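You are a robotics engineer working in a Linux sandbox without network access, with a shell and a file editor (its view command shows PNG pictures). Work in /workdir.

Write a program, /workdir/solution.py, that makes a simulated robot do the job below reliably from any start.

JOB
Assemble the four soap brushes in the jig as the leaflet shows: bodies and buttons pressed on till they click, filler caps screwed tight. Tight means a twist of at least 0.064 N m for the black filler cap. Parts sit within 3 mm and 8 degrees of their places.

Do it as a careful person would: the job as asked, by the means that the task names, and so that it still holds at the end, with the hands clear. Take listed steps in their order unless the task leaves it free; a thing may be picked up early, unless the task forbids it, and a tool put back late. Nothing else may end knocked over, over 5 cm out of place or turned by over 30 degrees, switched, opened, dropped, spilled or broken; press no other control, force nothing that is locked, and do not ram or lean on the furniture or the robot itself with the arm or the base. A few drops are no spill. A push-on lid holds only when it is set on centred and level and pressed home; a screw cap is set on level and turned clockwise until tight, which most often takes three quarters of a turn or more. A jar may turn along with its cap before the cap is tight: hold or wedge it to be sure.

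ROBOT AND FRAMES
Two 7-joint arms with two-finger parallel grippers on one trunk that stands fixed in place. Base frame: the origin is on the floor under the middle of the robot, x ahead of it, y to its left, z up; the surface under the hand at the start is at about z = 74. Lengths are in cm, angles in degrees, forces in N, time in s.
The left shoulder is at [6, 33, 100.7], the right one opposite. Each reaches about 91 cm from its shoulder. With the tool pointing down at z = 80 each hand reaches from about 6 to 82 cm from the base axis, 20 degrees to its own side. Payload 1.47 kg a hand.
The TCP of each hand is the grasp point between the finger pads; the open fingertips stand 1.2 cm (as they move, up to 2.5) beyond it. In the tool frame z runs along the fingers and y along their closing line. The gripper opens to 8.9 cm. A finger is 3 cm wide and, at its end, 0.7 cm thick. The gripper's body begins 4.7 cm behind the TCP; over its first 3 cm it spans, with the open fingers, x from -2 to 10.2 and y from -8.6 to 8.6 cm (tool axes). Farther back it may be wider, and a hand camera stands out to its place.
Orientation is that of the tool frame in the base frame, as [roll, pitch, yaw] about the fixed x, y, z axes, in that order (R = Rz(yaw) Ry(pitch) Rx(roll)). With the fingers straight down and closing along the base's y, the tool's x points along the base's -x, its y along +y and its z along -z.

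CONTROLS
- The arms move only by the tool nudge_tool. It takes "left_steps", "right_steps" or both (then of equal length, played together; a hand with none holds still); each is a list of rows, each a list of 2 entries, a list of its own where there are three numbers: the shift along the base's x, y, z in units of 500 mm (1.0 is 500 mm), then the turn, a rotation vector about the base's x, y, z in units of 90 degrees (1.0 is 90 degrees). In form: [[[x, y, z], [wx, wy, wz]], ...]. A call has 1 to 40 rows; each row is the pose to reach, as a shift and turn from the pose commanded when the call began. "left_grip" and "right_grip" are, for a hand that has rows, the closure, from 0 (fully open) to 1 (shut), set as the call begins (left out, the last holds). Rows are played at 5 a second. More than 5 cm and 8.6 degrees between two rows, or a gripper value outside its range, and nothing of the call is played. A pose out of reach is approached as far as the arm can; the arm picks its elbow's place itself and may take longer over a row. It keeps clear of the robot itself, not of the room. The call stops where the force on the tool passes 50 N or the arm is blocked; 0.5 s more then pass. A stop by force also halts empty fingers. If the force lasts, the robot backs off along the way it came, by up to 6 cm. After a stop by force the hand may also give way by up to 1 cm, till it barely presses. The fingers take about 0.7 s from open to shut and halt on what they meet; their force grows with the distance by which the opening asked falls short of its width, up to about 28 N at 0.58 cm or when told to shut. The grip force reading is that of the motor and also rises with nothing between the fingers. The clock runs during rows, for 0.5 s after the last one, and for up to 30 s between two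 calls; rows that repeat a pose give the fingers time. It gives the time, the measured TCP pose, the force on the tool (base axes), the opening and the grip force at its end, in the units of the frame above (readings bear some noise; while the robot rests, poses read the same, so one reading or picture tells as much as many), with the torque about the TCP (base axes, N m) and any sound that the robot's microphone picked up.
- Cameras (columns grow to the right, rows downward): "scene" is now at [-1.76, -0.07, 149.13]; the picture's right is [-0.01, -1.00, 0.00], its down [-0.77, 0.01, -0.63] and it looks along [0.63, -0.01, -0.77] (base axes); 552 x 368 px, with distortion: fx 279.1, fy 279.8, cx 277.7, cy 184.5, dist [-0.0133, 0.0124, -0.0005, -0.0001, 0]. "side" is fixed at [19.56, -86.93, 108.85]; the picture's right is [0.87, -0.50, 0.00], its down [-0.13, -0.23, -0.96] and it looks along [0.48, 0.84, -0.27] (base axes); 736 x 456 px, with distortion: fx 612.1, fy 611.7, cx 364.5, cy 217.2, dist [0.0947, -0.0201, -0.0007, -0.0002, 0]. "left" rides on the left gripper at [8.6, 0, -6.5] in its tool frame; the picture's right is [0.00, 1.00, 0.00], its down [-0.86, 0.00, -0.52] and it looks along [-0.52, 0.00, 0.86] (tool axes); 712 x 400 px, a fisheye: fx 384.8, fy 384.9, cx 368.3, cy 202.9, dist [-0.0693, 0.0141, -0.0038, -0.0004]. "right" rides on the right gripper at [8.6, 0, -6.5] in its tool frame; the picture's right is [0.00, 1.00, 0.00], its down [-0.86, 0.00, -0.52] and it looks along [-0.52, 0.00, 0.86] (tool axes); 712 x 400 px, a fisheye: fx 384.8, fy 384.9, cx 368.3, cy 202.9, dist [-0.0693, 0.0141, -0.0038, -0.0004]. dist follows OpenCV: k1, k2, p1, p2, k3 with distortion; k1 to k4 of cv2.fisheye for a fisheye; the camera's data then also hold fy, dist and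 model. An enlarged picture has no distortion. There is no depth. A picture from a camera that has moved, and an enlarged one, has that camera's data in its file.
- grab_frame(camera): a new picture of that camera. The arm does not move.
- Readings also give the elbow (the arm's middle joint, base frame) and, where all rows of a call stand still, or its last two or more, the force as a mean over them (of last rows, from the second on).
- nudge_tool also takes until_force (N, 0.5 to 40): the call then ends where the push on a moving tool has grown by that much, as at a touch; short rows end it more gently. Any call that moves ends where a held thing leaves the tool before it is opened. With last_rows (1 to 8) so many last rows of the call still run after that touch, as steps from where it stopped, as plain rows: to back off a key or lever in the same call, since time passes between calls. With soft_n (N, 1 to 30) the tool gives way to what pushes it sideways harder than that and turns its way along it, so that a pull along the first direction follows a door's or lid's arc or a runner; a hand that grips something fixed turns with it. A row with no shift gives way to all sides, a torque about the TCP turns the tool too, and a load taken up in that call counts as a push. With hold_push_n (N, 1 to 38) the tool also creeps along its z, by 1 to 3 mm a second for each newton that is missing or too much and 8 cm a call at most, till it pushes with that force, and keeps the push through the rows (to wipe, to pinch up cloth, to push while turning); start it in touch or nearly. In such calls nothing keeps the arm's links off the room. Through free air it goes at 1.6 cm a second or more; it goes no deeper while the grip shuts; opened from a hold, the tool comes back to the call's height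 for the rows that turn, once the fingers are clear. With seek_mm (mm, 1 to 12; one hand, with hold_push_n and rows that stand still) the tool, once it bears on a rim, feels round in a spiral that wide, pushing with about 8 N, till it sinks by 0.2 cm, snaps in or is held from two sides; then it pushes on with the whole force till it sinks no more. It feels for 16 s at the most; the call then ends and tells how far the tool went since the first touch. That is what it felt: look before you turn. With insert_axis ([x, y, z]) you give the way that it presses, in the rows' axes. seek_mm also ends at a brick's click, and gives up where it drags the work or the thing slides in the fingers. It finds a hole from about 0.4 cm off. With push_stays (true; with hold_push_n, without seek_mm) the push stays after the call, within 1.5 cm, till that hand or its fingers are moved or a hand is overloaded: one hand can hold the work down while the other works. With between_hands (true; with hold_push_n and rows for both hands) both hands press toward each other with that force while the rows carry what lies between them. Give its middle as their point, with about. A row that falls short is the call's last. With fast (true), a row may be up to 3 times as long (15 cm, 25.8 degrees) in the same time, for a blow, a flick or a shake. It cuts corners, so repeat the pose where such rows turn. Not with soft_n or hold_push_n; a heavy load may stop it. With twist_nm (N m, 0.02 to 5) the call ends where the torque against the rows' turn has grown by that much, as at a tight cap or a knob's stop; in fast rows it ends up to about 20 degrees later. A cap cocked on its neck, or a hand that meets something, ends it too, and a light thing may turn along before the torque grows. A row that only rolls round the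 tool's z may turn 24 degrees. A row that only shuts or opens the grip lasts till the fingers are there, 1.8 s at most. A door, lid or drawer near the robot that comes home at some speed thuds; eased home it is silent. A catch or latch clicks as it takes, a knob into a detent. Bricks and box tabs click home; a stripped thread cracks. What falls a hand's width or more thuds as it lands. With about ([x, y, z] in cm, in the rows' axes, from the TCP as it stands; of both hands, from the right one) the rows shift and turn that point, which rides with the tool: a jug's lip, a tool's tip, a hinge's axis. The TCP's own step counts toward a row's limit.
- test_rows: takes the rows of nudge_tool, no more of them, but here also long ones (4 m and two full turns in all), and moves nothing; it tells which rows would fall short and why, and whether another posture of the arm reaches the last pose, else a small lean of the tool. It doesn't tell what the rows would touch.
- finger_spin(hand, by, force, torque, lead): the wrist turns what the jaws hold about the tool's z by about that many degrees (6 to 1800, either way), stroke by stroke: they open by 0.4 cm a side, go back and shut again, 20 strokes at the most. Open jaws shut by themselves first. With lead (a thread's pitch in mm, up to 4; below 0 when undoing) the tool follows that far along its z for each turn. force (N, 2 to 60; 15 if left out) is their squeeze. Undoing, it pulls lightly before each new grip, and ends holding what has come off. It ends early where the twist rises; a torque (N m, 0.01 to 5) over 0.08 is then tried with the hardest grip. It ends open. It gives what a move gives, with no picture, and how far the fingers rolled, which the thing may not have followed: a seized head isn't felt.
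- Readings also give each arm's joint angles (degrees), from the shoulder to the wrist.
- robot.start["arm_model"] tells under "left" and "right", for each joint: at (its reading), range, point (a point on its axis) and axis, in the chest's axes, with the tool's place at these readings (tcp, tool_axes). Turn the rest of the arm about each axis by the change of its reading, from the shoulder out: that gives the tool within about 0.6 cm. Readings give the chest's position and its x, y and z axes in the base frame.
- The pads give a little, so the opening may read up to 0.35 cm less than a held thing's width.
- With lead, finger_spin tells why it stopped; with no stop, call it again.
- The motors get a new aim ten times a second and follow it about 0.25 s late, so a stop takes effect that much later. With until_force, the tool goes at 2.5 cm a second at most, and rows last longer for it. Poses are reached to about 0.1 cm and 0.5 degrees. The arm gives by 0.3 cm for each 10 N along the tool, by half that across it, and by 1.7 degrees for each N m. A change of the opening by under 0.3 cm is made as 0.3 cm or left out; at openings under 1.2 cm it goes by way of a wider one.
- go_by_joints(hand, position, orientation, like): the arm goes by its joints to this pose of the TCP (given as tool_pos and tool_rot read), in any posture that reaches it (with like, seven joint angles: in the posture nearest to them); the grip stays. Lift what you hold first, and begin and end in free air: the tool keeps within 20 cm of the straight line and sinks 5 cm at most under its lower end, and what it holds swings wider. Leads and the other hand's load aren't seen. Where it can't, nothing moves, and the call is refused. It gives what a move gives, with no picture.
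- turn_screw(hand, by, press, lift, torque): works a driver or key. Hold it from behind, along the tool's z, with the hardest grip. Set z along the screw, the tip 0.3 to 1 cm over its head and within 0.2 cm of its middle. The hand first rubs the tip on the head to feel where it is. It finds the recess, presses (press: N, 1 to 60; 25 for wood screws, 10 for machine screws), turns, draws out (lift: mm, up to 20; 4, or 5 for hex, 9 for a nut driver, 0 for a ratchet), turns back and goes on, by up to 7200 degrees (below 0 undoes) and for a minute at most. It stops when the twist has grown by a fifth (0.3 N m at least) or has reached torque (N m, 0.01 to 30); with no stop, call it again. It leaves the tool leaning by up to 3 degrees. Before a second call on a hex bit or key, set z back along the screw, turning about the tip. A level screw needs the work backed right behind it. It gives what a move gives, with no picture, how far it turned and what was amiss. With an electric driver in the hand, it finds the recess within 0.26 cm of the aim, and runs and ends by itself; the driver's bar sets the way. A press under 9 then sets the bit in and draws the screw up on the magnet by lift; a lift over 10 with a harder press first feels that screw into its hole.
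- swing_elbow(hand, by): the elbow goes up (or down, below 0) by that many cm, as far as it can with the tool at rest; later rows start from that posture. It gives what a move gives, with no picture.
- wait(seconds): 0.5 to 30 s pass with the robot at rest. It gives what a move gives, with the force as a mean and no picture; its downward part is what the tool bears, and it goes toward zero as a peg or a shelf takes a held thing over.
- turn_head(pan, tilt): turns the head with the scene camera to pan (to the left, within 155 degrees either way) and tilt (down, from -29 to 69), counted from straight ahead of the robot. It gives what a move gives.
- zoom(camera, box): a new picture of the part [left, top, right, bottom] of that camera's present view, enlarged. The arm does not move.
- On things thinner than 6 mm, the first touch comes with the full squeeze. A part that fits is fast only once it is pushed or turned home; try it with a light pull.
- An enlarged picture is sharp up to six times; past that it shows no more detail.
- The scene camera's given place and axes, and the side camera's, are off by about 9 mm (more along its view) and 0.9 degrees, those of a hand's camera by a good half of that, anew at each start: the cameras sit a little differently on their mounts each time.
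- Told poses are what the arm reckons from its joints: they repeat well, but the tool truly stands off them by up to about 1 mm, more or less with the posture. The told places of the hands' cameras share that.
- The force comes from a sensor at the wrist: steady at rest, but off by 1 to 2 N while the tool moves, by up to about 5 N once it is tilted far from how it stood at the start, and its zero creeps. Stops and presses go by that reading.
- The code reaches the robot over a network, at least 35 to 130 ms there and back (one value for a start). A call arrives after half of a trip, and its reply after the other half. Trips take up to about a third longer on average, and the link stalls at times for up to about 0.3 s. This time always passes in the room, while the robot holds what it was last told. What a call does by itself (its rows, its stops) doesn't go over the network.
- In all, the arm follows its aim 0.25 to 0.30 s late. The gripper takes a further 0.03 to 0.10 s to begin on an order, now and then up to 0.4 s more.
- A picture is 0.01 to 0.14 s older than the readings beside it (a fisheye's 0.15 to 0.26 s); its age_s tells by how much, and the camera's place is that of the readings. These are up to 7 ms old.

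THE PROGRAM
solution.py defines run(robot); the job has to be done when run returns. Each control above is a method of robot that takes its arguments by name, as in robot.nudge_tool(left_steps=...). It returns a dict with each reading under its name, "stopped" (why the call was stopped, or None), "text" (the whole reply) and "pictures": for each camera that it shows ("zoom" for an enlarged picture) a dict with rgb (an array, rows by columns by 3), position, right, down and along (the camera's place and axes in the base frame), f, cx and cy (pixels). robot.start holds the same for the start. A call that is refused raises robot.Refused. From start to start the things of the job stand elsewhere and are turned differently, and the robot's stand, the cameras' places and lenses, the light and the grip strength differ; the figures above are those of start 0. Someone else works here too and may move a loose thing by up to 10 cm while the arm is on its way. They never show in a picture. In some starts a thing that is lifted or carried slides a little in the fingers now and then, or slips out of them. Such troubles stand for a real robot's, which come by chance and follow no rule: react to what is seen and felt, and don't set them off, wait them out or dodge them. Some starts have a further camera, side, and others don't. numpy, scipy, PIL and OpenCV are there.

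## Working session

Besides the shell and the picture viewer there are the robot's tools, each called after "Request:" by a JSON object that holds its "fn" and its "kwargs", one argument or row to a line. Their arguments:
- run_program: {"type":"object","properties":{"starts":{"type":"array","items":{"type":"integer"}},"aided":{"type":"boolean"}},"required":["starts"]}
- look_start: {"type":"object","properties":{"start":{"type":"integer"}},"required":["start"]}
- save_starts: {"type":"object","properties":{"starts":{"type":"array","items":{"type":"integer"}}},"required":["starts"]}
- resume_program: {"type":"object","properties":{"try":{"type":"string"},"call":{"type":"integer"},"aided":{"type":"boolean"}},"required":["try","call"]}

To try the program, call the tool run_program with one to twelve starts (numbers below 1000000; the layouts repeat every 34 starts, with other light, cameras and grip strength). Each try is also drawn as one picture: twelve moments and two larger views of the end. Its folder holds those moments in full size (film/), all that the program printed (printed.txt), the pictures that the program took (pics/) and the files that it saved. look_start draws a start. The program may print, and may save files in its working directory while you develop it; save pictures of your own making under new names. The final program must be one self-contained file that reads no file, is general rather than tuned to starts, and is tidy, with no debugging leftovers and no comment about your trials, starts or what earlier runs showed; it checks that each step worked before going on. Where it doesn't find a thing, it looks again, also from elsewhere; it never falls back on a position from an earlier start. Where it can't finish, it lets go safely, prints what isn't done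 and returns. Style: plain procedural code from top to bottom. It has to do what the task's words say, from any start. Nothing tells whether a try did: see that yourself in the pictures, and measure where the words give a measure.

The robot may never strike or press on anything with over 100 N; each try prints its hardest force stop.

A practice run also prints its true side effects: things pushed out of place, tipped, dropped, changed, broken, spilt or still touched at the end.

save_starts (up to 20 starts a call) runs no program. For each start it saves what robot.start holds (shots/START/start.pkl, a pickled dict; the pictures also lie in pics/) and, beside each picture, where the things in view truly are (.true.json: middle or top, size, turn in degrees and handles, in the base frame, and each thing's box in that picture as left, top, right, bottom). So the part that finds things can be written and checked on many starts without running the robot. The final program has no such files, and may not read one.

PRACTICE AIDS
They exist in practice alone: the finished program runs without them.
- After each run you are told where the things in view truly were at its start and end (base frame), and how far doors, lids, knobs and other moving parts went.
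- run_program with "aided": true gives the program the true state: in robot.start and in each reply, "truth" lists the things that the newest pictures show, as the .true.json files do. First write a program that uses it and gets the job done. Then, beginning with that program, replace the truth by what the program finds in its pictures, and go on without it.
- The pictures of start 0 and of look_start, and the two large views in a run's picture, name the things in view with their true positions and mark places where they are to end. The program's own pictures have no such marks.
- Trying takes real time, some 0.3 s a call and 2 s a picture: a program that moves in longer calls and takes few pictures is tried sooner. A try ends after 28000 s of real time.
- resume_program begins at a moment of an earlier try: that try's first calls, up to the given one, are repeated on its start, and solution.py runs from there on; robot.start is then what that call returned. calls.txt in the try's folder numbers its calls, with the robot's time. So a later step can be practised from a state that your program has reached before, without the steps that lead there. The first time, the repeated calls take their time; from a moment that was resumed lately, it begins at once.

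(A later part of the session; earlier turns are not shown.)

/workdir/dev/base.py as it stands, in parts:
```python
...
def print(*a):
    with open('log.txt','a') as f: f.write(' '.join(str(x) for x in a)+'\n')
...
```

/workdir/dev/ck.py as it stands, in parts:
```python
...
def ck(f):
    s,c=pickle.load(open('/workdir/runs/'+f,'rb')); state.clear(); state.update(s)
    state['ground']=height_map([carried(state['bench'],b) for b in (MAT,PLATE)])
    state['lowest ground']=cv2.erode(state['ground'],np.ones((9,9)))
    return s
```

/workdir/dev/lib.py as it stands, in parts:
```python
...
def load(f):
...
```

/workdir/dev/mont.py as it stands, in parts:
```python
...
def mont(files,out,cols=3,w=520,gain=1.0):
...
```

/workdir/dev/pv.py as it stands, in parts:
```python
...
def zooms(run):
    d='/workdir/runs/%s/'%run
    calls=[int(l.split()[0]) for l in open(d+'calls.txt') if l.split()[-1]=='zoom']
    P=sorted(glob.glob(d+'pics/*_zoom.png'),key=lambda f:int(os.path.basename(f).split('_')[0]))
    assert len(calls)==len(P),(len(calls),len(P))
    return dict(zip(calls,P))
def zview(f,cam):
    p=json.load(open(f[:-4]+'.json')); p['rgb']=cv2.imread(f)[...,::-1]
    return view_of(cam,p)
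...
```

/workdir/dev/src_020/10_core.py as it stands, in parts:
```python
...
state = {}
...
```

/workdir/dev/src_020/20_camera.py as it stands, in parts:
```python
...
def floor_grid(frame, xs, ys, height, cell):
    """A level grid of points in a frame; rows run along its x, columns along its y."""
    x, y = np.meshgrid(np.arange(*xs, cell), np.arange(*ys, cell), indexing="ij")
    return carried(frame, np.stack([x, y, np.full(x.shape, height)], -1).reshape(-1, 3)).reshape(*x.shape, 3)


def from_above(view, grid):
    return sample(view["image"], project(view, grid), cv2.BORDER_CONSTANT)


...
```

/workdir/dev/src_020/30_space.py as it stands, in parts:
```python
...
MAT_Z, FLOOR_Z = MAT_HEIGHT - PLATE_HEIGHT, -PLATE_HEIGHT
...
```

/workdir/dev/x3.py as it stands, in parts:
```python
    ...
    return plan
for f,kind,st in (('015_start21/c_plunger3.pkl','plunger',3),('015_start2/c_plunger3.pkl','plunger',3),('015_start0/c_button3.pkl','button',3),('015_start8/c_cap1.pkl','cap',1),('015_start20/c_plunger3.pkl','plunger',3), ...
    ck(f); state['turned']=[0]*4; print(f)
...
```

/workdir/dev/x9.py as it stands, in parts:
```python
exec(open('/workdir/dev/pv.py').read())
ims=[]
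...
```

```bash
cd /workdir && cat src/60_hands.py src/65_seat.py src/70_run.py
```

```text
# ---------------------------------------------------------------- taking and carrying a part

HOVER = 3.2


def level_axes(pose):
    """Level axes whose x points to the side of the tool's camera."""
    return turn("z", lean_and_yaw(pose)[1])


def lifted(pose, height):
    """A pose raised without the fingers moving along their closing line."""
    return shifted(pose, height * unit(UP - pose[:3, 1] * pose[2, 1]))


def picture_of(hand, *things):
    """An enlarged picture of the given pairs of a model and its pose."""
    points = np.vstack([carried(pose, model["edges"][::5, :3]) for model, pose in things])
    return take(hand, np.vstack([around(point, 1.0) for point in points]))


def tare(hand):
    """Takes the present force and torque as those of a tool that touches nothing."""
    state["zero"] = np.array([reading(hand, "contact_force"), reading(hand, "ft_torque")]) @ tool_pose(hand)[:3, :3]


def load_on(hand):
    """The force and the torque on the tool since it was tared."""
    return np.array([reading(hand, "contact_force"), reading(hand, "ft_torque")]) - state["zero"] @ tool_pose(hand)[:3, :3].T


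def holding(plan):
    return abs(reading(plan["hand"], "width") - plan["width"]) < 0.4


def find_again(part, slack=None):
    """Looks for a part that is not where it was thought to be: first close by, then with the head."""
    part.update(measured=False, placed=False, score=2.0)
    if not (slack and locate(part, slack)):
        state["lost"].append(dict(part))
        survey()


def lose(plan):
    """Goes after a part that has left the fingers."""
    hand, part = plan["hand"], plan["part"]
    log("LOST", part["kind"], tool_pose(hand)[:3, 3], state["reply"]["stopped"], reading(hand, "width"))
    place = carried(tool_pose(hand) @ part["grasp"], MIDDLE[part["kind"]])
    part.update(new_part(part["kind"], part["colour"], place))
    let_go(hand, plan["opening"])
    find_again(part)


def grip(plan):
    """Shuts the fingers on a part, after checking from just above that it is still there. Returns if it is held."""
    hand, part = plan["hand"], plan["part"]
    if travel(hand, lifted(plan["pick"], HOVER), width=plan["opening"] + 1, settle=2):
        log("NO WAY to pick", state["reply"]["stopped"], tool_pose(hand)[:3, 3], reading(hand, "joint angles"))
        part["failed"].append((hand, plan["pick"]))
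        return False
    model = model_of(part["kind"], part["colour"])
    view = picture_of(hand, (model, part["pose"]))
    pose, share = fit_near(view, model, part["pose"], (0.5, 0.5, 0), (0.15, 0.3, 0.02, 0.3, 0.3, 2),
                           level_axes(plan["pick"]))
    log("hover", part["kind"], hand, desc(pose), "moved", pose[:3, 3] - part["pose"][:3, 3], "share", share, versus(part, pose))
    if share < 0.6 or DUMP_ALL: dump("hover", views=[view], part=part, things=[(model, part["pose"])], fits=[pose])  # DEV
    if share < 0.5:
        before = middle_of(part)
        find_again(part)
        if np.linalg.norm(middle_of(part) - before) < 0.3:
            part["failed"].append((hand, plan["pick"]))
        return False
    goal = pose @ inverse(part["pose"]) @ plan["pick"]
    part["failed"].append((hand, goal))
    move(hand, lifted(goal, HOVER - 0.5), width=plan["opening"], settle=1)
    tare(hand)
    blocked = play(hand, between(hand, state["aim"][hand], goal, step=0.5) + [goal], until_force=6)
    log("down", bool(blocked), tool_pose(hand)[:3, 3] - goal[:3, 3], load_on(hand)[0])
    if not blocked or tool_pose(hand)[2, 3] < goal[2, 3] + 0.1:
        grasp = inverse(tool_pose(hand)) @ goal @ inverse(plan["hold"])
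        part["grasp"] = shifted(grasp, [0, -carried(grasp, plan["point"])[1], 0])
        set_width(hand, 0)
        log("shut", reading(hand, "width"), reading(hand, "finger_force"), load_on(hand)[0])
        if holding(plan):
            return True
    log("GRIP FAILED")
    let_go(hand, plan["opening"])
    find_again(part, 1.7)
    return False


def carry(plan, goal):
    """Takes the held part to a pose of the tool. Returns whether it got there."""
    for _ in range(2):
        stopped = holding(plan) and travel(plan["hand"], goal, load=plan["part"], settle=2)
        if stopped: log("CARRY stopped", stopped[:60], tool_pose(plan["hand"])[:3, 3] - goal[:3, 3], reading(plan["hand"], "joint angles"))  # DEV
        if stopped != "fell short":
            break
    return not stopped and holding(plan)


def push(hand, force, lowest):
    """Goes down till it pushes with a force, hears a click or is at the lowest height.

    A light push gives way sideways; a firm one keeps its line, although the arm bends under it.
    """
    line, steady, state["clicked"] = tool_pose(hand)[:2, 3], 0, False
    for _ in range(40):
        felt, place = load_on(hand)[0], tool_pose(hand)[:3, 3]
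        side = 0.012 * felt[:2] * ramp(np.linalg.norm(felt[:2]), 0.5, 1.0) + 0.7 * (force > 10) * (line - place[:2])
        steady = steady + 1 if felt[2] > force - 1.5 else 0
        log("     push", place, felt, "room", place[2] - lowest, state["clicked"])
        if state["clicked"] or place[2] < lowest + 0.03 or steady > (0 if force > 10 or side @ side < 2e-4 else 3):
            break
        down = min(np.clip((force - felt[2]) / 22, 0, 0.25), place[2] - lowest + 0.05)
        if play(hand, [shifted(state["aim"][hand], [*side, -down])], loaded=True):
            break


def unload(hand):
    """Commands the pose that the arm is bent to, so that it stops pushing."""
    play(hand, [pose_of(tool_pose(hand)[:3, 3], state["aim"][hand][:3, :3])], loaded=True)


def let_go(hand, opening):
    """Takes the load off, opens the fingers and lifts them clear."""
    unload(hand)
    set_width(hand, opening)
    move(hand, lifted(state["aim"][hand], HOVER), step=1.5, settle=2)


def set_down(plan):
    """Puts the held part on a free place of the table and measures how it has come to lie."""
    hand, part = plan["hand"], plan["part"]
    goal, cost = resting_place(hand, part, inverse(part["grasp"]), plan["width"], plan["seat costs"])
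    log("SET DOWN", desc(goal @ part["grasp"]), cost)
    if not (np.isfinite(cost) and carry(plan, shifted(goal, 0.6 * UP))):
        goal = plan["pick"]
        carry(plan, shifted(goal, 0.6 * UP))
    if not holding(plan):
        return lose(plan)
    tare(hand)
    push(hand, 3, goal[2, 3] - 0.4)
    part.update(pose=tool_pose(hand) @ part["grasp"], relays=part["relays"] + 1, failed=[])
    let_go(hand, plan["width"] + 2.5)
    find_again(part, 3)


# ---------------------------------------------------------------- putting a part on its seat
# Heights above the seat: a part clears the jig at ENTRY, and below CAUGHT it cannot be resting on a rim.

ENTRY = {"pad": 1.35, "body": 1.4, "plunger": 1.9, "button": 1.2, "cap": 1.1}
CAUGHT = {"pad": 0.3, "body": 0.25, "plunger": 1.42, "button": 0.45, "cap": 0.72}
PECKS = [(0, 0), (0.16, 0), (-0.16, 0), (0, 0.14), (0, -0.14), (0.32, 0), (-0.32, 0)]
PITCH, THREAD = 0.3, 720
TIGHT = 0.13


def support_of(kind, station):
    """The kind and the model of what a part is set on."""
    colour = state["colours"][station]
    if kind == "body":
        return "pad", model_of("pad", colour)
    if kind == "button":
        return "plunger", model_of("plunger", "white", above=1.7)
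    return "body", model_of("body", colour, xs=(-9, 4) if kind == "plunger" else (7.5, 99), above=1.5)


def sight_seat(plan, station):
    """Looks at the held part and its seat together. Corrects the grasp and returns the seat, or None."""
    hand, part, kind = plan["hand"], plan["part"], plan["part"]["kind"]
    seat = seat_of(hand, kind, station)
    spin = seat_options(hand, part, seat, plan["hold"][None], np.array([plan["width"]]))[0][0]
    goal = seat @ spin @ inverse(part["grasp"])
    axes = level_axes(goal)
    side = np.sign((SHOULDER[hand] - goal[:3, 3]) @ axes[:, 1])
    if not carry(plan, shifted(goal, axes @ ([-2, 5.5 * side, 4.2] if kind == "body" else [-4, 0, 3.0]))):
        return None
    tool = tool_pose(hand)
    things = [(model_of(kind, part["colour"]), tool @ part["grasp"])]
    if kind != "pad":
        below, support = support_of(kind, station)
        things.append((support, seat_of(hand, below, station)))
    view = picture_of(hand, *things)

    pose, share = fit_near(view, *things[0], (0.3, 0, 0.7), (0.07, 0.03, 0.2, 0.5, 5, 0.7), axes, range(-16, 17, 8))
    if share < 0.55:
        wider = fit_near(view, *things[0], (0.8, 0, 0.9), (0.5, 0.03, 0.5, 0.5, 20, 0.7), axes, range(-40, 41, 8))
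        log("in hand, wider", share, desc(wider[0]), wider[1])
        pose, share = wider if wider[1] > share + 0.15 else (pose, share)
    log("in hand", desc(pose), "moved", (pose[:3, 3] - things[0][1][:3, 3]) @ axes, "share", share, versus(part, pose))
    fits = [pose]  # DEV
    if share > 0.35:
        part["grasp"] = inverse(tool) @ pose
    if kind != "pad":
        pose, share = fit_near(view, *things[1], (0.6, 0.6, 0), (0.3, 0.3, 0.01, 0.1, 0.1, 1), axes)
        log("support", desc(pose), "moved", pose[:3, 3] - things[1][1][:3, 3], "share", share, versus({"kind": below}, pose))
        fits.append(pose)  # DEV
        if share > 0.4:
            seat = pose_of(carried(pose @ inverse(things[1][1]), seat[:3, 3]), seat[:3, :3])
    dump("seat", views=[view], part=part, things=things, fits=fits, axes=axes)  # DEV
    return seat @ spin


def set_on(plan, station):
    """Lowers the held part till its seat has caught it, trying places close by. Returns the seat, or None."""
    hand, part, kind = plan["hand"], plan["part"], plan["part"]["kind"]
    for pecks in (PECKS[:1], PECKS[:5], PECKS):
        seat = sight_seat(plan, station)
        if seat is None:
            return None
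        goal = seat @ inverse(part["grasp"])
        for peck in pecks:
            above = shifted(goal, level_axes(goal) @ [*peck, ENTRY[kind]])
            over = shifted(above, UP * max(0, tool_pose(hand)[2, 3] - above[2, 3]))
            if move(hand, over, above, step=2, settle=1) or not holding(plan):
                break
            tare(hand)
            log("  above", truth_of(part))
            for force in (4.5, 10) if kind == "plunger" else (4.5,):
                push(hand, force, goal[2, 3] + (0.9 if kind == "plunger" else -0.3))
                height = tool_pose(hand)[2, 3] - goal[2, 3]
                log("peck", kind, peck, "height", height, "gave way", (tool_pose(hand)[:3, 3] - above[:3, 3])[:2], force)
                if height < CAUGHT[kind]:
                    return shifted(seat, [*(tool_pose(hand) @ part["grasp"] - seat)[:2, 3], 0])
            move(hand, above)
    return None


def on_seat(part, station):
    """Whether a part's pose has it caught by its seat in a station."""
    kind = part["kind"]
    offset = inverse(seat_of(HANDS[0], kind, station)) @ part["pose"]
    askew = {"pad": abs(wrap(2 * heading(offset[:3, 0]))) / 2, "body": abs(heading(offset[:3, 0]))}.get(kind, 0)
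    return (np.linalg.norm(offset[:2, 3]) < 0.55 and -0.5 < offset[2, 3] < CAUGHT[kind] + 0.15
            and angle_between(offset[:3, 2], UP) < 8 and askew < 6)


def on_thread(part, station):
    """Whether a part is a cap that has taken its thread, so that lifting it would lift the brush."""
    return part["kind"] == "cap" and on_seat(part, station) and state["turned"][station] > 0


def check_seat(hand, part, station):
    """Measures a part that has just been let go on its seat, and goes after it if it is not there."""
    kind, expected = part["kind"], part["pose"]
    model = model_of(kind, part["colour"], above=1.7 if kind == "plunger" else -1)
    for first in (True, False):
        radius, distance = LOOKS[kind]
        view = picture_of(hand, (model, expected)) if first else look(hand, middle_of(part), radius + 1, distance)
        if view:
            part["pose"], share = fit_near(view, model, expected, (0.3, 0.3, 0.7), (0.1, 0.2, 0.5, 3, 3, 3),
                                           level_axes(tool_pose(hand)))
            log("seated?", desc(part["pose"]), "off", part["pose"][:3, 3] - expected[:3, 3], "share", share, versus(part, part["pose"]))
            dump("seated", views=[view], part=part, things=[(model, expected)], fits=[part["pose"]])  # DEV
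            if share > 0.5 and on_seat(part, station):
                return
    log("NOT SEATED")
    find_again(part, 3)


def press_home(part, station):
    """Presses a part that is on its seat with the shut fingertips. Returns whether it is then fast."""
    kind = part["kind"]
    top = [0.8, 0, 2.0] if kind == "body" else [0, 0, np.vstack(BLOCKS[kind])[:, 2].max()]
    options = []
    for hand in HANDS:
        seat = seat_of(hand, kind, station)
        point = np.array([*carried(part["pose"], top)[:2], carried(seat, top)[2]])
        for tilt in (0, 10):
            rotations = [tool_rotation(yaw, tilt) for yaw in range(0, 360, 15)]
            poses = np.array([pose_of(point - rotation[:, 2] * fingertip(0), rotation) for rotation in rotations])
            costs = strain(hand, poses) + tilt + 2 * (hand != state["busy"])
            options.append((costs.min(), hand, poses[costs.argmin()], max(0, part["pose"][2, 3] - seat[2, 3])))
    _, hand, goal, proud = min(options, key=lambda option: option[0])
    part["presses"] += 1
    if travel(hand, shifted(goal, UP * (proud + 1.5)), width=0.25):
        return False
    move(hand, shifted(goal, UP * (proud + 0.4)), settle=1)
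    tare(hand)
    for force in (22, 32, 42):
        push(hand, force, goal[2, 3] - 0.5)
        height = tool_pose(hand)[2, 3] - goal[2, 3]
        fast = abs(height) < 0.25 and load_on(hand)[0, 2] > 15 if kind == "plunger" else state["clicked"]
        log("pressed", hand, force, load_on(hand)[0], "height", height, fast, truth_of(part))
        if fast and (kind != "plunger" or height < 0.05):
            break
    unload(hand)
    move(hand, shifted(goal, UP * HOVER), width=3.5, step=1.5, settle=2)
    if not fast:
        check_seat(hand, part, station)
    return fast


def turned_about(pose, centre, angle):
    return pose_of(centre, turn("z", angle)) @ pose_of(-centre) @ pose


def twist_on(plan):
    """The torque with which the held cap resists being turned clockwise, in N m."""
    force, torque = load_on(plan["hand"])
    lever = tool_pose(plan["hand"])[:3, :3] @ plan["part"]["grasp"][:3, 3] / 100
    return (torque - np.cross(lever, force))[2]


def swing_round(plan, angle, shift, **options):
    """Turns the hand clockwise about the cap's axis while shifting it. Returns how far it turned."""
    hand, start = plan["hand"], state["aim"][plan["hand"]]
    centre, before = carried(start, plan["part"]["grasp"][:3, 3]), lean_and_yaw(tool_pose(hand))[1]
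    play(hand, [shifted(turned_about(start, centre, -angle * share), shift * share)
                for share in np.linspace(0, 1, int(abs(angle) / 6.5) + 2)[1:]], **options)
    return wrap(before - lean_and_yaw(tool_pose(hand))[1])


def turn_cap(plan, station, angle, **options):
    """Turns the held cap clockwise with a light push, following its thread. Returns how far it turned."""
    felt = load_on(plan["hand"])[0]
    shift = np.array([*(0.01 * felt[:2]), np.clip((felt[2] - 3) / 40, -0.2, 0.1) - PITCH * angle / 360])
    angle = swing_round(plan, angle, shift, loaded=True, **options)
    state["turned"][station] += angle
    log("     turn", state["turned"][station], carried(tool_pose(plan["hand"]), plan["part"]["grasp"][:3, 3]) - seat_of(plan["hand"], "cap", station)[:3, 3], load_on(plan["hand"])[0], "twist %.3f" % twist_on(plan))
    return angle


def sunk(station):
    """How far a station's cap has gone down its thread."""
    return PITCH * np.clip(state["turned"][station], 0, THREAD) / 360


def regrip(plan, angle, centre):
    """Opens the fingers, turns them clockwise round the cap and shuts them on it where it should now be."""
    hand = plan["hand"]
    unload(hand)
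    set_width(hand, plan["width"] + FINGER_GAP)
    swing_round(plan, angle, centre - carried(state["aim"][hand], plan["part"]["grasp"][:3, 3]))
    tare(hand)
    set_width(hand, 0)


def screw_on(plan, station):
    """Screws the held cap on, stroke by stroke. Returns whether it is tight; if it isn't, it is undone."""
    top = carried(tool_pose(plan["hand"]), plan["part"]["grasp"][:3, 3]) + sunk(station) * UP
    swing, careful = 0.0, 0
    for _ in range(70):
        if not holding(plan) or twist_on(plan) >= TIGHT or state["turned"][station] > 1.5 * THREAD:
            break
        if swing > STROKE - 4:
            regrip(plan, -swing, top - sunk(station) * UP)
            swing = 0.0
        elif careful:
            swing, careful = swing + turn_cap(plan, station, 4), careful - 1
        else:
            swing += turn_cap(plan, station, min(STROKE / 2, STROKE - swing), twist_nm=0.06)
            careful = 8 if state["reply"]["stopped"] else 0
    log("screwed", state["turned"][station], "twist %.3f" % twist_on(plan), holding(plan), truth_of(plan["part"]))
    if holding(plan) and twist_on(plan) >= TIGHT and state["turned"][station] > 0.85 * THREAD:
        return True
    state["turned"][station] = max(state["turned"][station], THREAD + 60)
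    for _ in range(40):
        if not holding(plan) or state["turned"][station] <= 0:
            break
        if swing < 4:
            regrip(plan, STROKE - swing, top - min(sunk(station), 0.3) * UP)
            swing = STROKE
        else:
            swing += turn_cap(plan, station, -min(STROKE / 2, swing))
    return False


# ---------------------------------------------------------------- the job

def bring(plan, station):
    """Takes a part to its seat, or to a resting place on the way. Returns whether it is then fast on its seat."""
    hand, part, kind = plan["hand"], plan["part"], plan["part"]["kind"]
    started = on_thread(part, station)
    if started:
        spin = seat_options(hand, part, part["pose"], plan["hold"][None], np.array([plan["width"]]))[0][0]
        plan["pick"] = part["pose"] @ spin @ plan["hold"]
    if not grip(plan):
        return False
    if started:
        seat = pose_of([*part["pose"][:2, 3], seat_of(hand, kind, station)[2, 3]])
    else:
        move(hand, lifted(state["aim"][hand], 1.5), step=1)
        seat = set_on(plan, station) if plan["direct"] else None
        state["turned"][station] = 0.0
    if seat is None:
        (set_down if holding(plan) else lose)(plan)
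        return False
    home, fast = (seat @ inverse(part["grasp"]))[2, 3], False
    if kind == "cap":
        fast = screw_on(plan, station)
    elif kind != "pad" and plan["point"][0] == 0:
        push(hand, 20, home + (0.6 if kind == "plunger" else -0.3))
        fast = state["clicked"]
    part.update(pose=shifted(seat, UP * max(0, tool_pose(hand)[2, 3] - home)), presses=0)
    let_go(hand, plan["width"] + FINGER_GAP)
    check_seat(hand, part, station)
    return fast


def fit_part(kind, station):
    """Brings one part to its place in a station and makes it fast. Returns whether that worked."""
    colour, dead_ends = ROUND.get(kind, state["colours"][station]), 0
    for _ in range(16):
        if not loose(kind, colour):
            search(kind, colour)
        parts = loose(kind, colour)
        seated = [part for part in parts if on_seat(part, station)]
        pressing = seated and kind != "cap" and (seated[0]["presses"] < 2 or kind == "plunger")
        plan = plan_for(parts, station) if parts and not pressing else None
        if pressing:
            part, fast = seated[0], kind == "pad" or press_home(seated[0], station)
        elif plan:
            log("PLAN", kind, station, plan["hand"], "cost", plan["cost"], plan["direct"], middle_of(plan["part"]), "tool", angle_between(plan["pick"][:3, 2], -UP), "point", plan["point"], "in tool", carried(inverse(plan["hold"]), plan["point"]))
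            part, fast = plan["part"], bring(plan, station)
        else:
            log("NO PLAN", kind, station, len(parts))
            dead_ends, fast = dead_ends + 1, False
            if dead_ends > 1:
                break
            for part in parts:
                part.update(measured=False, score=2.0)
        if fast:
            part.update(placed=True, measured=True, pose=seat_of(HANDS[0], kind, station))
            state["parts"] = [other for other in state["parts"] if other is not part] + [part]
            return True
    return False


def run(robot):
    if not prepare(robot):
        print("Nothing is done: the jig and its labels were not found.")
        return
    stations = list(range(4))
    for kind in KINDS:
        survey()
        for station in list(stations):
            if not fit_part(kind, station):
                print(f"Not done: the {state['colours'][station]} brush, from its {kind} on.")
                stations.remove(station)
    park()
```

```bash
cd /workdir && cat src/dev_log.py dev/build.sh dev/pv.py dev/ck.py dev/lib.py dev/drops.py; ls runs | tail -40; nproc; free -g
```

```text
import pickle, time, traceback, os
np.set_printoptions(precision=2, suppress=True, linewidth=200)
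T0 = time.time()
def log(*a):
    with open('log.txt', 'a') as f:
        f.write('%6.1f #%d ' % (state['reply'].get('clock', 0), Spy.calls) + ' '.join(('%.2f' % x) if isinstance(x, (float, np.floating)) else str(x) for x in a) + '\n')
def packed(view):
    v = {k: x for k, x in view.items() if not k.startswith('features')}; w = state['white'][v['camera']]
    v['image'] = cv2.imencode('.png', np.uint8(np.clip(np.rint(v['image'] / w), 0, 255)))[1]; v['white'] = w
    return v
def dump(name, **kw):
    state['n'] = state.get('n', 0) + 1
    kw['views'] = [packed(v) for v in kw.get('views', [])]
    kw['state'] = {k: state[k] for k in ('bench', 'jig', 'parts', 'mount_error', 'white', 'aim', 'colours') if k in state}
    kw['truth'] = Spy.truth
    pickle.dump(kw, open('d%03d_%s.pkl' % (state['n'], name), 'wb'))
    log('      dump d%03d_%s' % (state['n'], name))
def desc(pose):
    return '%s tilt %.1f dir %.0f yaw %.1f' % (pose[:3, 3], angle_between(pose[:3, 2], UP), heading(pose[:3, 2]), heading(pose[:3, 0]))
TRUE_MID = {'pad': [0, 0, 1.3], 'body': [5.35, 0, 1.4], 'plunger': [0, 0, 1.2], 'button': [0, 0, 0.65], 'cap': [0, 0, 0.7]}
def nearest_truth(kind, point):
    T = [t for t in Spy.truth or [] if t['name'].split()[-1] == kind]
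    return min(T, key=lambda t: np.linalg.norm(np.array(t['centre']) - point), default=None)
def versus(part, pose):
    c = carried(pose, TRUE_MID[part['kind']]); t = nearest_truth(part['kind'], c)
    return '' if t is None else '| err %s true tilt %s yaw %s' % (c - t['centre'], t['tilt'], wrap(t['yaw'] + 90))
def truth_of(part):
    c = carried(part['pose'] if part.get('placed', True) or 'grasp' not in part else tool_pose(state['busy']) @ part['grasp'], TRUE_MID[part['kind']]); t = nearest_truth(part['kind'], c)
    return '' if t is None else '| %s %s tilt %s yaw %s' % (part['kind'], t['centre'], t['tilt'], wrap(t['yaw'] + 90))
class Spy:
    calls = 0; truth = None; pics = 0
    def __init__(self, robot): self.robot = robot; self.start = robot.start; self.Refused = robot.Refused; Spy.truth = robot.start.get('truth')
    def __getattr__(self, name):
        def f(**kw):
            r = getattr(self.robot, name)(**kw); Spy.calls += 1; Spy.pics += name in ('zoom', 'grab_frame')
            Spy.truth = r.get('truth', Spy.truth)
            if r.get('stopped'): log('      STOP', name, r['stopped'][:150])
            if 'heard' in r['text']: log('      HEARD', r['text'][r['text'].index('heard'):][:80].replace('\n', ' '))
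            return r
        return f
def checkpoint(name):
    s = {k: v for k, v in state.items() if k not in ('robot', 'ground', 'lowest ground')}
    s['lens'] = {c: dict(v, image=np.zeros(v['image'].shape[:2] + (0,))) for c, v in s['lens'].items()}
    s['reply'] = {k: v for k, v in s['reply'].items() if k != 'pictures'}
    pickle.dump((s, Spy.calls), open('c_%s.pkl' % name, 'wb')); log('CHECKPOINT', name, 'call', Spy.calls, 'real %.0f' % (time.time() - T0), 'pics', Spy.pics)
_fit_part = fit_part
def fit_part(kind, station):
    checkpoint('%s%d' % (kind, station))
    r = _fit_part(kind, station); log('RESULT', kind, station, r)
    if STOP_AT == '%s%d' % (kind, station): raise SystemExit
    return r
_run = run
def run(robot):
    robot = Spy(robot)
    try:
        if RESUME:
            s, Spy.calls = pickle.load(open(RESUME, 'rb')); state.update(s); state['robot'] = robot; state.setdefault('turned', [0.0] * 4)
            state['ground'] = height_map([carried(state['bench'], block) for block in (MAT, PLATE)])
            state['lowest ground'] = cv2.erode(state['ground'], np.ones((9, 9)))
            name = RESUME.split('c_')[-1][:-4]
            if 'experiment' in globals(): return experiment()
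            for kind in KINDS[KINDS.index(name[:-1]):]:
                if kind != name[:-1]: survey()
                for station in range(int(name[-1]) if kind == name[:-1] else 0, 4):
                    if not fit_part(kind, station): print('failed', kind, station); return
            park()
        else:
            _run(robot)
    except SystemExit:
        pass
    except Exception:
        log(traceback.format_exc()); print(traceback.format_exc()[-600:])
    log('END real %.0f' % (time.time() - T0), 'pics', Spy.pics)
#!/bin/bash
# usage: [RESUME=run/c_x.pkl] [STOP=kindN] [ALL=1] [EXP=file] build.sh
cd /workdir
cat src/[0-9]*.py src/dev_log.py $EXP > solution.py
R=None; [ -n "$RESUME" ] && R="'/workdir/runs/$RESUME'"
echo "RESUME = $R; STOP_AT = '$STOP'; DUMP_ALL = ${ALL:-0}" >> solution.py
python -m py_compile solution.py && python -m pyflakes solution.py 2>/dev/null
[ -n "$RESUME" ] && python -c "import pickle;print('resume at call',pickle.load(open('/workdir/runs/$RESUME','rb'))[1])"
exit 0
exec(open('/workdir/dev/ck.py').read())
import re,json,copy
def zooms(run):
    d='/workdir/runs/%s/'%run
    calls=[int(l.split()[0]) for l in open(d+'calls.txt') if l.split()[-1]=='zoom']
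    P=sorted(glob.glob(d+'pics/*_zoom.png'),key=lambda f:int(os.path.basename(f).split('_')[0]))
    assert len(calls)==len(P),(len(calls),len(P))
    return dict(zip(calls,P))
def zview(f,cam):
    p=json.load(open(f[:-4]+'.json')); p['rgb']=cv2.imread(f)[...,::-1]
    return view_of(cam,p)
def locate_case(run,call):
    """state at the checkpoint before, the part and views of the locate that was logged at this call"""
    L=open('/workdir/runs/%s/log.txt'%run).read().split('\n'); name='pad0'
    for i,l in enumerate(L):
        if 'CHECKPOINT' in l: name=l.split()[3]
        if re.search(r'#%d locate'%call,l): break
    ck('%s/c_%s.pkl'%(run,name))
    m=re.search(r'locate (\w+) (\w+) (\w+) \[(.*?)\] (\S+)',l); kind,colour,hand=m.group(1,2,3); place=np.array(m.group(4).split(),float)
    prev=[x for x in L[:i] if ' locate ' in x][-1:]
    n=3 if prev and m.group(0) in prev[0] and call-int(re.search(r'#(\d+)',prev[0]).group(1))<=3 else 2
    Z=zooms(run); cs=[c for c in sorted(Z) if c<=call][-n:]
    views=[zview(Z[c],hand) for c in cs]
    part=new_part(kind,colour,place); part['pose'][2,3]+=place[2]-middle_of(part)[2]
    state['parts']=[p for p in state['parts'] if p['placed'] or kind in ROUND and p['kind']!=kind or kind not in ROUND and (p['kind'],p['colour'])!=(kind,colour)]
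    return views,part,float(m.group(5)),l
def tile(im,text,n=300):
    h,w=im.shape[:2]; k=max(h,w); im=cv2.resize(np.pad(im,((0,k-h),(0,k-w),(0,0))),(n,n),interpolation=cv2.INTER_AREA); cv2.putText(im,text,(4,20),0,0.6,(0,255,255),2); return im
exec(open('/workdir/dev/lib.py').read())
def ck(f):
    s,c=pickle.load(open('/workdir/runs/'+f,'rb')); state.clear(); state.update(s)
    state['ground']=height_map([carried(state['bench'],b) for b in (MAT,PLATE)])
    state['lowest ground']=cv2.erode(state['ground'],np.ones((9,9)))
    return s
import sys,glob,os,pickle,time; sys.path.insert(0,'/workdir/dev')
from mont import mont
from truth import things
for _f in sorted(glob.glob('/workdir/src/[0-9]*.py')): exec(compile(open(_f).read(),_f,'exec'))
np.set_printoptions(precision=2, suppress=True, linewidth=200)
def log(*a): pass
def load(f):
    d=pickle.load(open(f,'rb'))
    for v in d['views']: v['image']=cv2.imdecode(v['image'],1).astype(np.float32)*v['white']
    for p in d['state'].get('parts',[]): p.setdefault('measured',False); p['colour']=ROUND.get(p['kind'],p['colour'])
    if 'part' in d: d['part']['colour']=ROUND.get(d['part']['kind'],d['part']['colour'])
    state.update(d['state']); state.setdefault('busy',None)
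    state['ground']=height_map([carried(state['bench'],b) for b in (MAT,PLATE)])
    state['lowest ground']=cv2.erode(state['ground'],np.ones((9,9)))
    return d
def bgr(v,g=1.2): return np.uint8(np.clip(v['image'][...,::-1]*g,0,255)).copy()
def overlay(v,shape,pose,im=None,col=(0,0,255),crop=None,size=400):
    im=bgr(v) if im is None else im
    pts,px,n,w=visible_edges(v,shape,pose)
    if crop:
        c=project(v,crop[0]); s=size/2/(crop[1]*magnification(v,crop[0]))
        M=np.float32([[s,0,size/2-s*c[0]],[0,s,size/2-s*c[1]]]); im=cv2.warpAffine(im,M,(size,size),flags=cv2.INTER_CUBIC); px=px*s+M[:,2]
    for q in px: cv2.circle(im,(int(round(q[0]*16)),int(round(q[1]*16))),16,col,-1,cv2.LINE_AA,4)
    return im
def desc(pose):
    return '%s tilt %.1f dir %.0f yaw %.1f'%(pose[:3,3],angle_between(pose[:3,2],UP),heading(pose[:3,2]),heading(pose[:3,0]))

DROPS = {('pad', 2), ('body', 1), ('plunger', 1), ('plunger', 3), ('button', 0), ('button', 2), ('cap', 0), ('cap', 2)}
_carry, _fit2 = carry, fit_part
def fit_part(kind, station):
    state['station'] = station
    return _fit2(kind, station)
def carry(plan, goal):
    hand, part = plan['hand'], plan['part']; key = (part['kind'], state['station'])
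    if key in DROPS and plan['direct'] and key not in state.setdefault('dropped', set()):
        state['dropped'].add(key)
        rng = np.random.default_rng(int(abs(tool_pose(hand)[0, 3]) * 1000))
        way = between(hand, state['aim'][hand], goal, step=0.5)
        local = [carried(inverse(state['bench']) @ p @ part['grasp'], MIDDLE[part['kind']]) for p in way]
        over = [i for i, q in enumerate(local) if -5 < q[0] < 16 and abs(q[1]) < 14] or [len(way) - 1]
        i = over[rng.integers(len(over))]
        p = shifted(way[i], UP * (max(goal[2, 3], way[i][2, 3]) + 0.6 - way[i][2, 3]))
        if _carry(plan, p):
            log('DROP', part['kind'], local[i][:2], 'height', carried(inverse(state['bench']) @ p @ part['grasp'], [0, 0, 0])[2])
            set_width(hand, plan['width'] + 1.5); set_width(hand, plan['width'] + 1.5); set_width(hand, 0)
        return False
    return _carry(plan, goal)
_fa = find_again
def find_again(part, slack=None):
    _fa(part, slack)
    log('FOUND?', part['kind'], [(carried(inverse(state['bench']), middle_of(p)), round(float(angle_between(p['pose'][:3, 2], UP)))) for p in loose(part['kind'], part['colour'])])
014_start9
015_start0
015_start1
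015_start11
015_start17
015_start18
015_start2
015_start20
015_start21
015_start3
015_start4
015_start5
015_start8
016_start3
017_start0
017_start12
017_start15
017_start16
017_start18
017_start2
017_start20
017_start21
017_start3
017_start7
017_start8
017_start9
018_start3
019_start16
020_start1
020_start10
020_start13
020_start14
020_start16
020_start18
020_start19
020_start20
020_start22
020_start23
020_start6
020_start8
2
               total        used        free      shared  buff/cache   available
Mem:               3           0           3           0           0           3
Swap:              0           0           0
```

```bash
cd /workdir && cat dev/x8.py dev/mont.py; ls runs/020_start1 | head -30; ls shots | tr '\n' ' '; python - <<'E'
import json,glob
f=glob.glob('/workdir/shots/1/pics/*scene*.true.json')[0]
d=json.load(open(f))
print([ (t['name']) for t in (d if isinstance(d,list) else d['things'])])
E
```

```text
exec(open('/workdir/dev/lib.py').read())
import re
ims=[]
for a in sys.argv[2:]:
    s,name=a.split(':'); d='/workdir/runs/%s_start%s/'%(sys.argv[1],s)
    T=open(d+'log.txt').read(); seg=T[T.index('CHECKPOINT %s '%name):T.index('RESULT %s %s'%(name[:-1],name[-1]))]
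    f=re.findall(r'dump (d\d+_survey)',seg)[-2:]
    out=0
    for g,side in zip(f,(0,1)):
        D=load(d+g+'.pkl'); v=D['views'][0]
        grid=floor_grid(state['bench'],(-22,24),(-30,30),0,0.1)
        im=from_above(v,grid)[::-1,::-1,::-1]
        m=(grid[::-1,::-1,1]-state['bench'][1,3]>0)==side
        out=out+im*m[...,None]
    im=np.uint8(np.clip(out*1.25,0,255)).copy(); cv2.putText(im,a,(4,450),0,0.7,(0,255,255),2); ims.append(im)
mont(ims,'/tmp/v.png',3,600)
import sys,cv2,numpy as np,os
def mont(files,out,cols=3,w=520,gain=1.0):
    ims=[]
    for f in files:
        im=cv2.imread(f) if isinstance(f,str) else f
        if im is None: continue
        im=np.clip(im.astype(float)*gain,0,255).astype(np.uint8)
        im=cv2.resize(im,(w,int(round(w*im.shape[0]/im.shape[1]))),interpolation=cv2.INTER_AREA)
        if isinstance(f,str): cv2.putText(im,os.path.basename(f)[:-4],(4,16),0,0.55,(0,255,255),1)
        ims.append(im)
    rows=[]
    for i in range(0,len(ims),cols):
        r=ims[i:i+cols]; h=max(a.shape[0] for a in r)
        r=[np.pad(a,((0,h-a.shape[0]),(0,0),(0,0))) for a in r]+[np.zeros((h,w,3),np.uint8)]*(cols-len(r))
        rows.append(np.hstack(r))
    cv2.imwrite(out,np.vstack(rows))
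if __name__=='__main__':
    d,out,cols,w=sys.argv[1:5]
    mont([os.path.join(d,n if n.endswith('.png') else n+'.png') for n in sys.argv[5:]],'/workdir/v/'+out+'.png',int(cols),int(w),float(os.environ.get('GAIN',1)))
c_body0.pkl
c_button0.pkl
c_cap0.pkl
c_pad0.pkl
c_pad1.pkl
c_pad2.pkl
c_pad3.pkl
c_plunger0.pkl
calls.txt
d001_survey.pkl
d002_survey.pkl
d003_pad.pkl
d004_pad.pkl
d005_seat.pkl
d006_seated.pkl
d007_survey.pkl
d008_survey.pkl
d009_pad.pkl
d010_pad.pkl
d011_pad.pkl
d012_pad.pkl
d013_pad.pkl
d014_pad.pkl
d015_pad.pkl
d016_pad.pkl
d017_pad.pkl
d018_pad.pkl
d019_pad.pkl
d020_pad.pkl
d021_pad.pkl
0 1 10 11 12 13 14 15 16 17 18 19 2 20 21 22 23 3 4 5 6 7 8 9 ['green bristle pad', 'pump plunger', 'blue bristle pad', 'pump plunger', 'pink bristle pad', 'pump plunger', 'yellow bristle pad', 'pump plunger', 'green brush body', 'orange button', 'black filler cap', 'blue brush body', 'orange button', 'black filler cap', 'pink brush body', 'orange button']
```

```bash
cd /workdir && python - <<'E'
import sys; sys.path.insert(0,'dev')
from mont import mont
import glob,cv2
ims=[]
for s in (1,6,8,10,13,14,16,18,19,20,22,23):
    f=sorted(glob.glob('runs/020_start%d/pics/*_scene.png'%s))[0]
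    im=cv2.imread(f)[20:260,110:450].copy(); cv2.putText(im,str(s),(4,16),0,0.55,(0,255,255),1); ims.append(im)
mont(ims,'/tmp/v.png',4,450)
E
```

```text
(no output)
```

View /tmp/v.png

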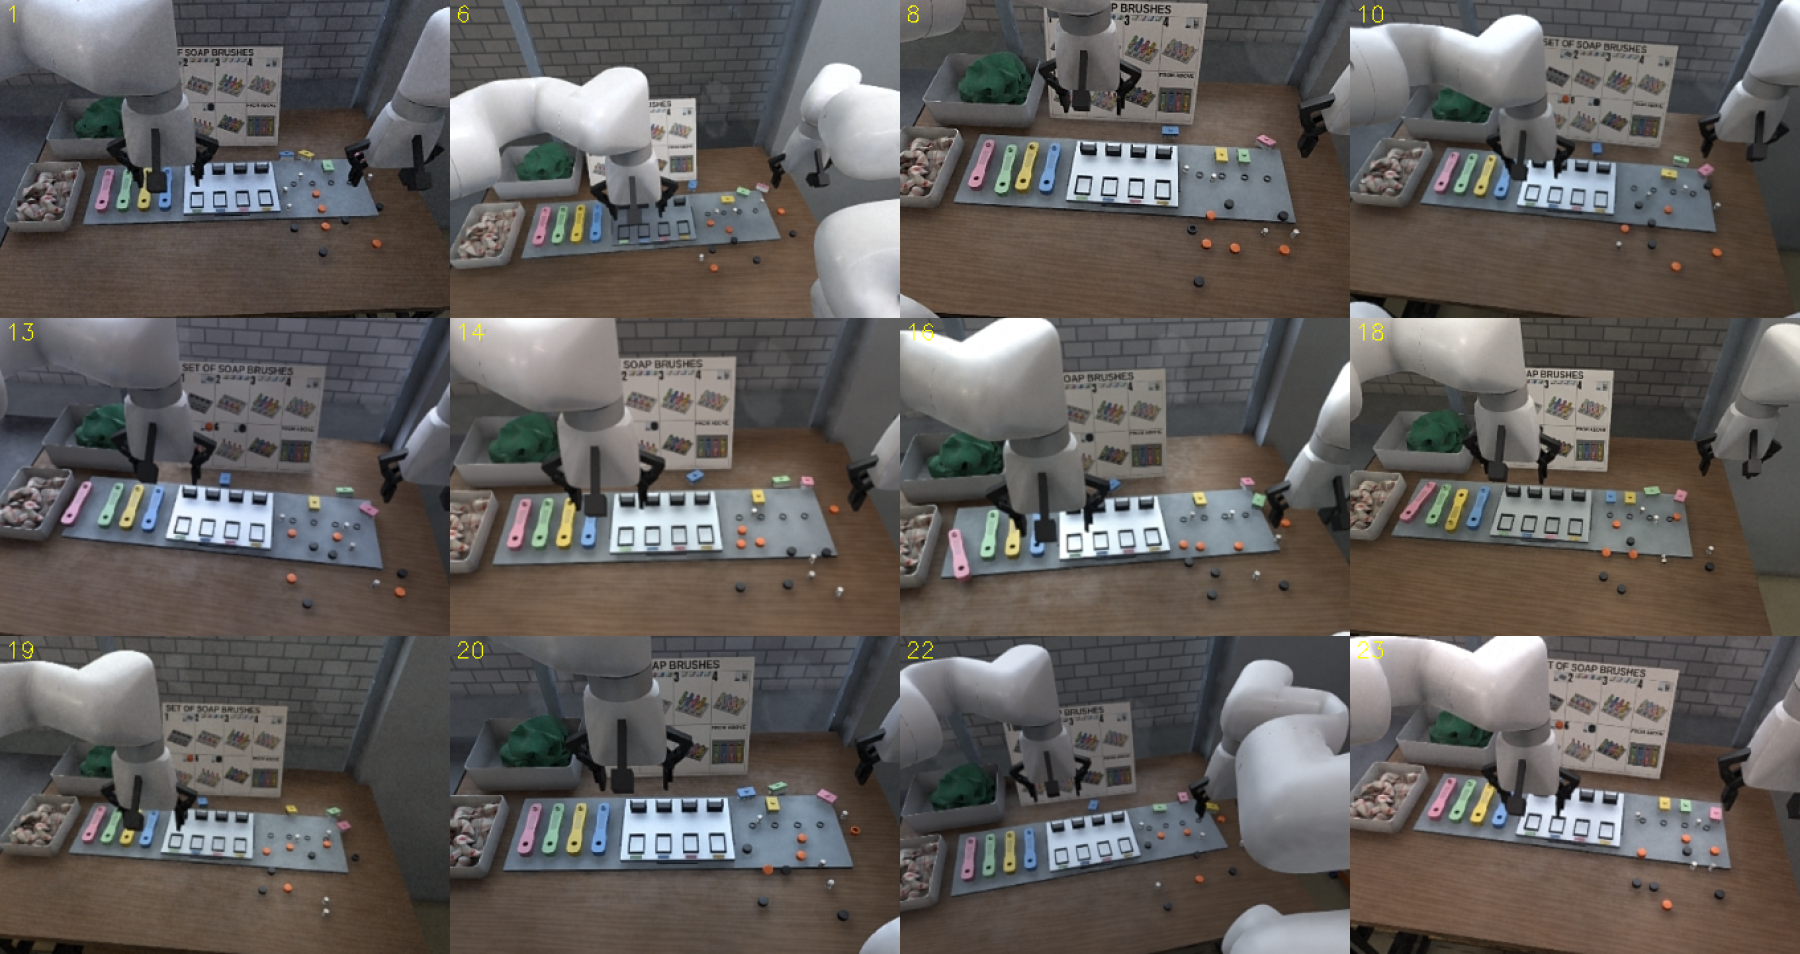

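```bash
cd /workdir && cat > dev/x10.py <<'E'
exec(open('/workdir/dev/pv.py').read())
ims=[]
for s in (1,6,8,10,13,14,16,18,19,20,22,23):
    run='020_start%d'%s; S=ck(run+'/c_pad0.pkl')
    Z=zooms(run); v=zview(Z[min(Z)],'scene')
    grid=floor_grid(state['bench'],(14,50),(-62,40),FLOOR_Z,0.2)
    im=np.uint8(np.clip(from_above(v,grid)[::-1,::-1,::-1]*1.2,0,255)).copy()
    for y in range(-60,41,10): cv2.line(im,(int((40-y)/0.2),170),(int((40-y)/0.2),180),(0,0,255),1)
    for x in (20,25,30,35,40): cv2.line(im,(0,int((50-x)/0.2)),(510,int((50-x)/0.2)),(0,0,255),1) if x==25 else cv2.line(im,(500,int((50-x)/0.2)),(510,int((50-x)/0.2)),(0,0,255),1)
    cv2.putText(im,str(s),(4,16),0,0.55,(0,255,255),1); ims.append(im)
mont(ims,'/tmp/v.png',3,600)
E
python dev/x10.py
```

```text
(no output)
```

View /tmp/v.png

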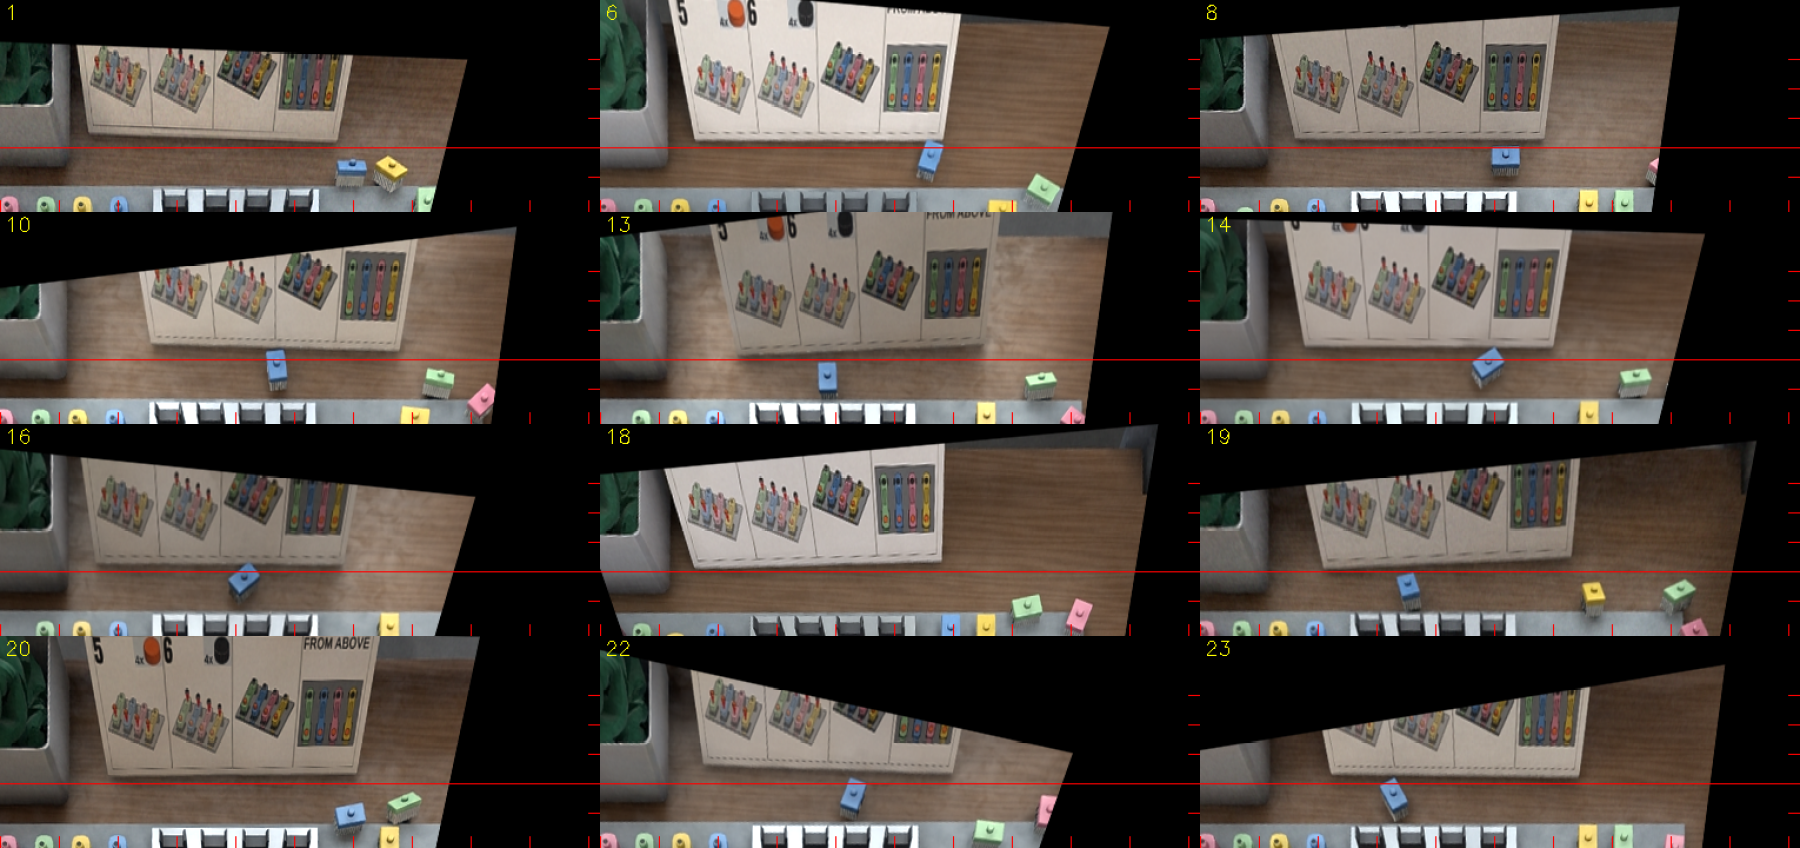

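```bash
cd /workdir && cat dev/x9.py && python dev/x9.py 020 1:397 1:369 8:200 19:206 6:192 10:348 14:378 13:364 20:304 23:1323 13:1025 13:763
```

```text
exec(open('/workdir/dev/pv.py').read())
ims=[]
for a in sys.argv[2:]:
    s,c=a.split(':'); views,part,slack,l=locate_case('%s_start%s'%(sys.argv[1],s),int(c))
    ims+=[tile(bgr(v),a) for v in views]+[np.zeros((300,300,3),np.uint8)]*(3-len(views))
mont(ims,'/tmp/v.png',6,300)
```

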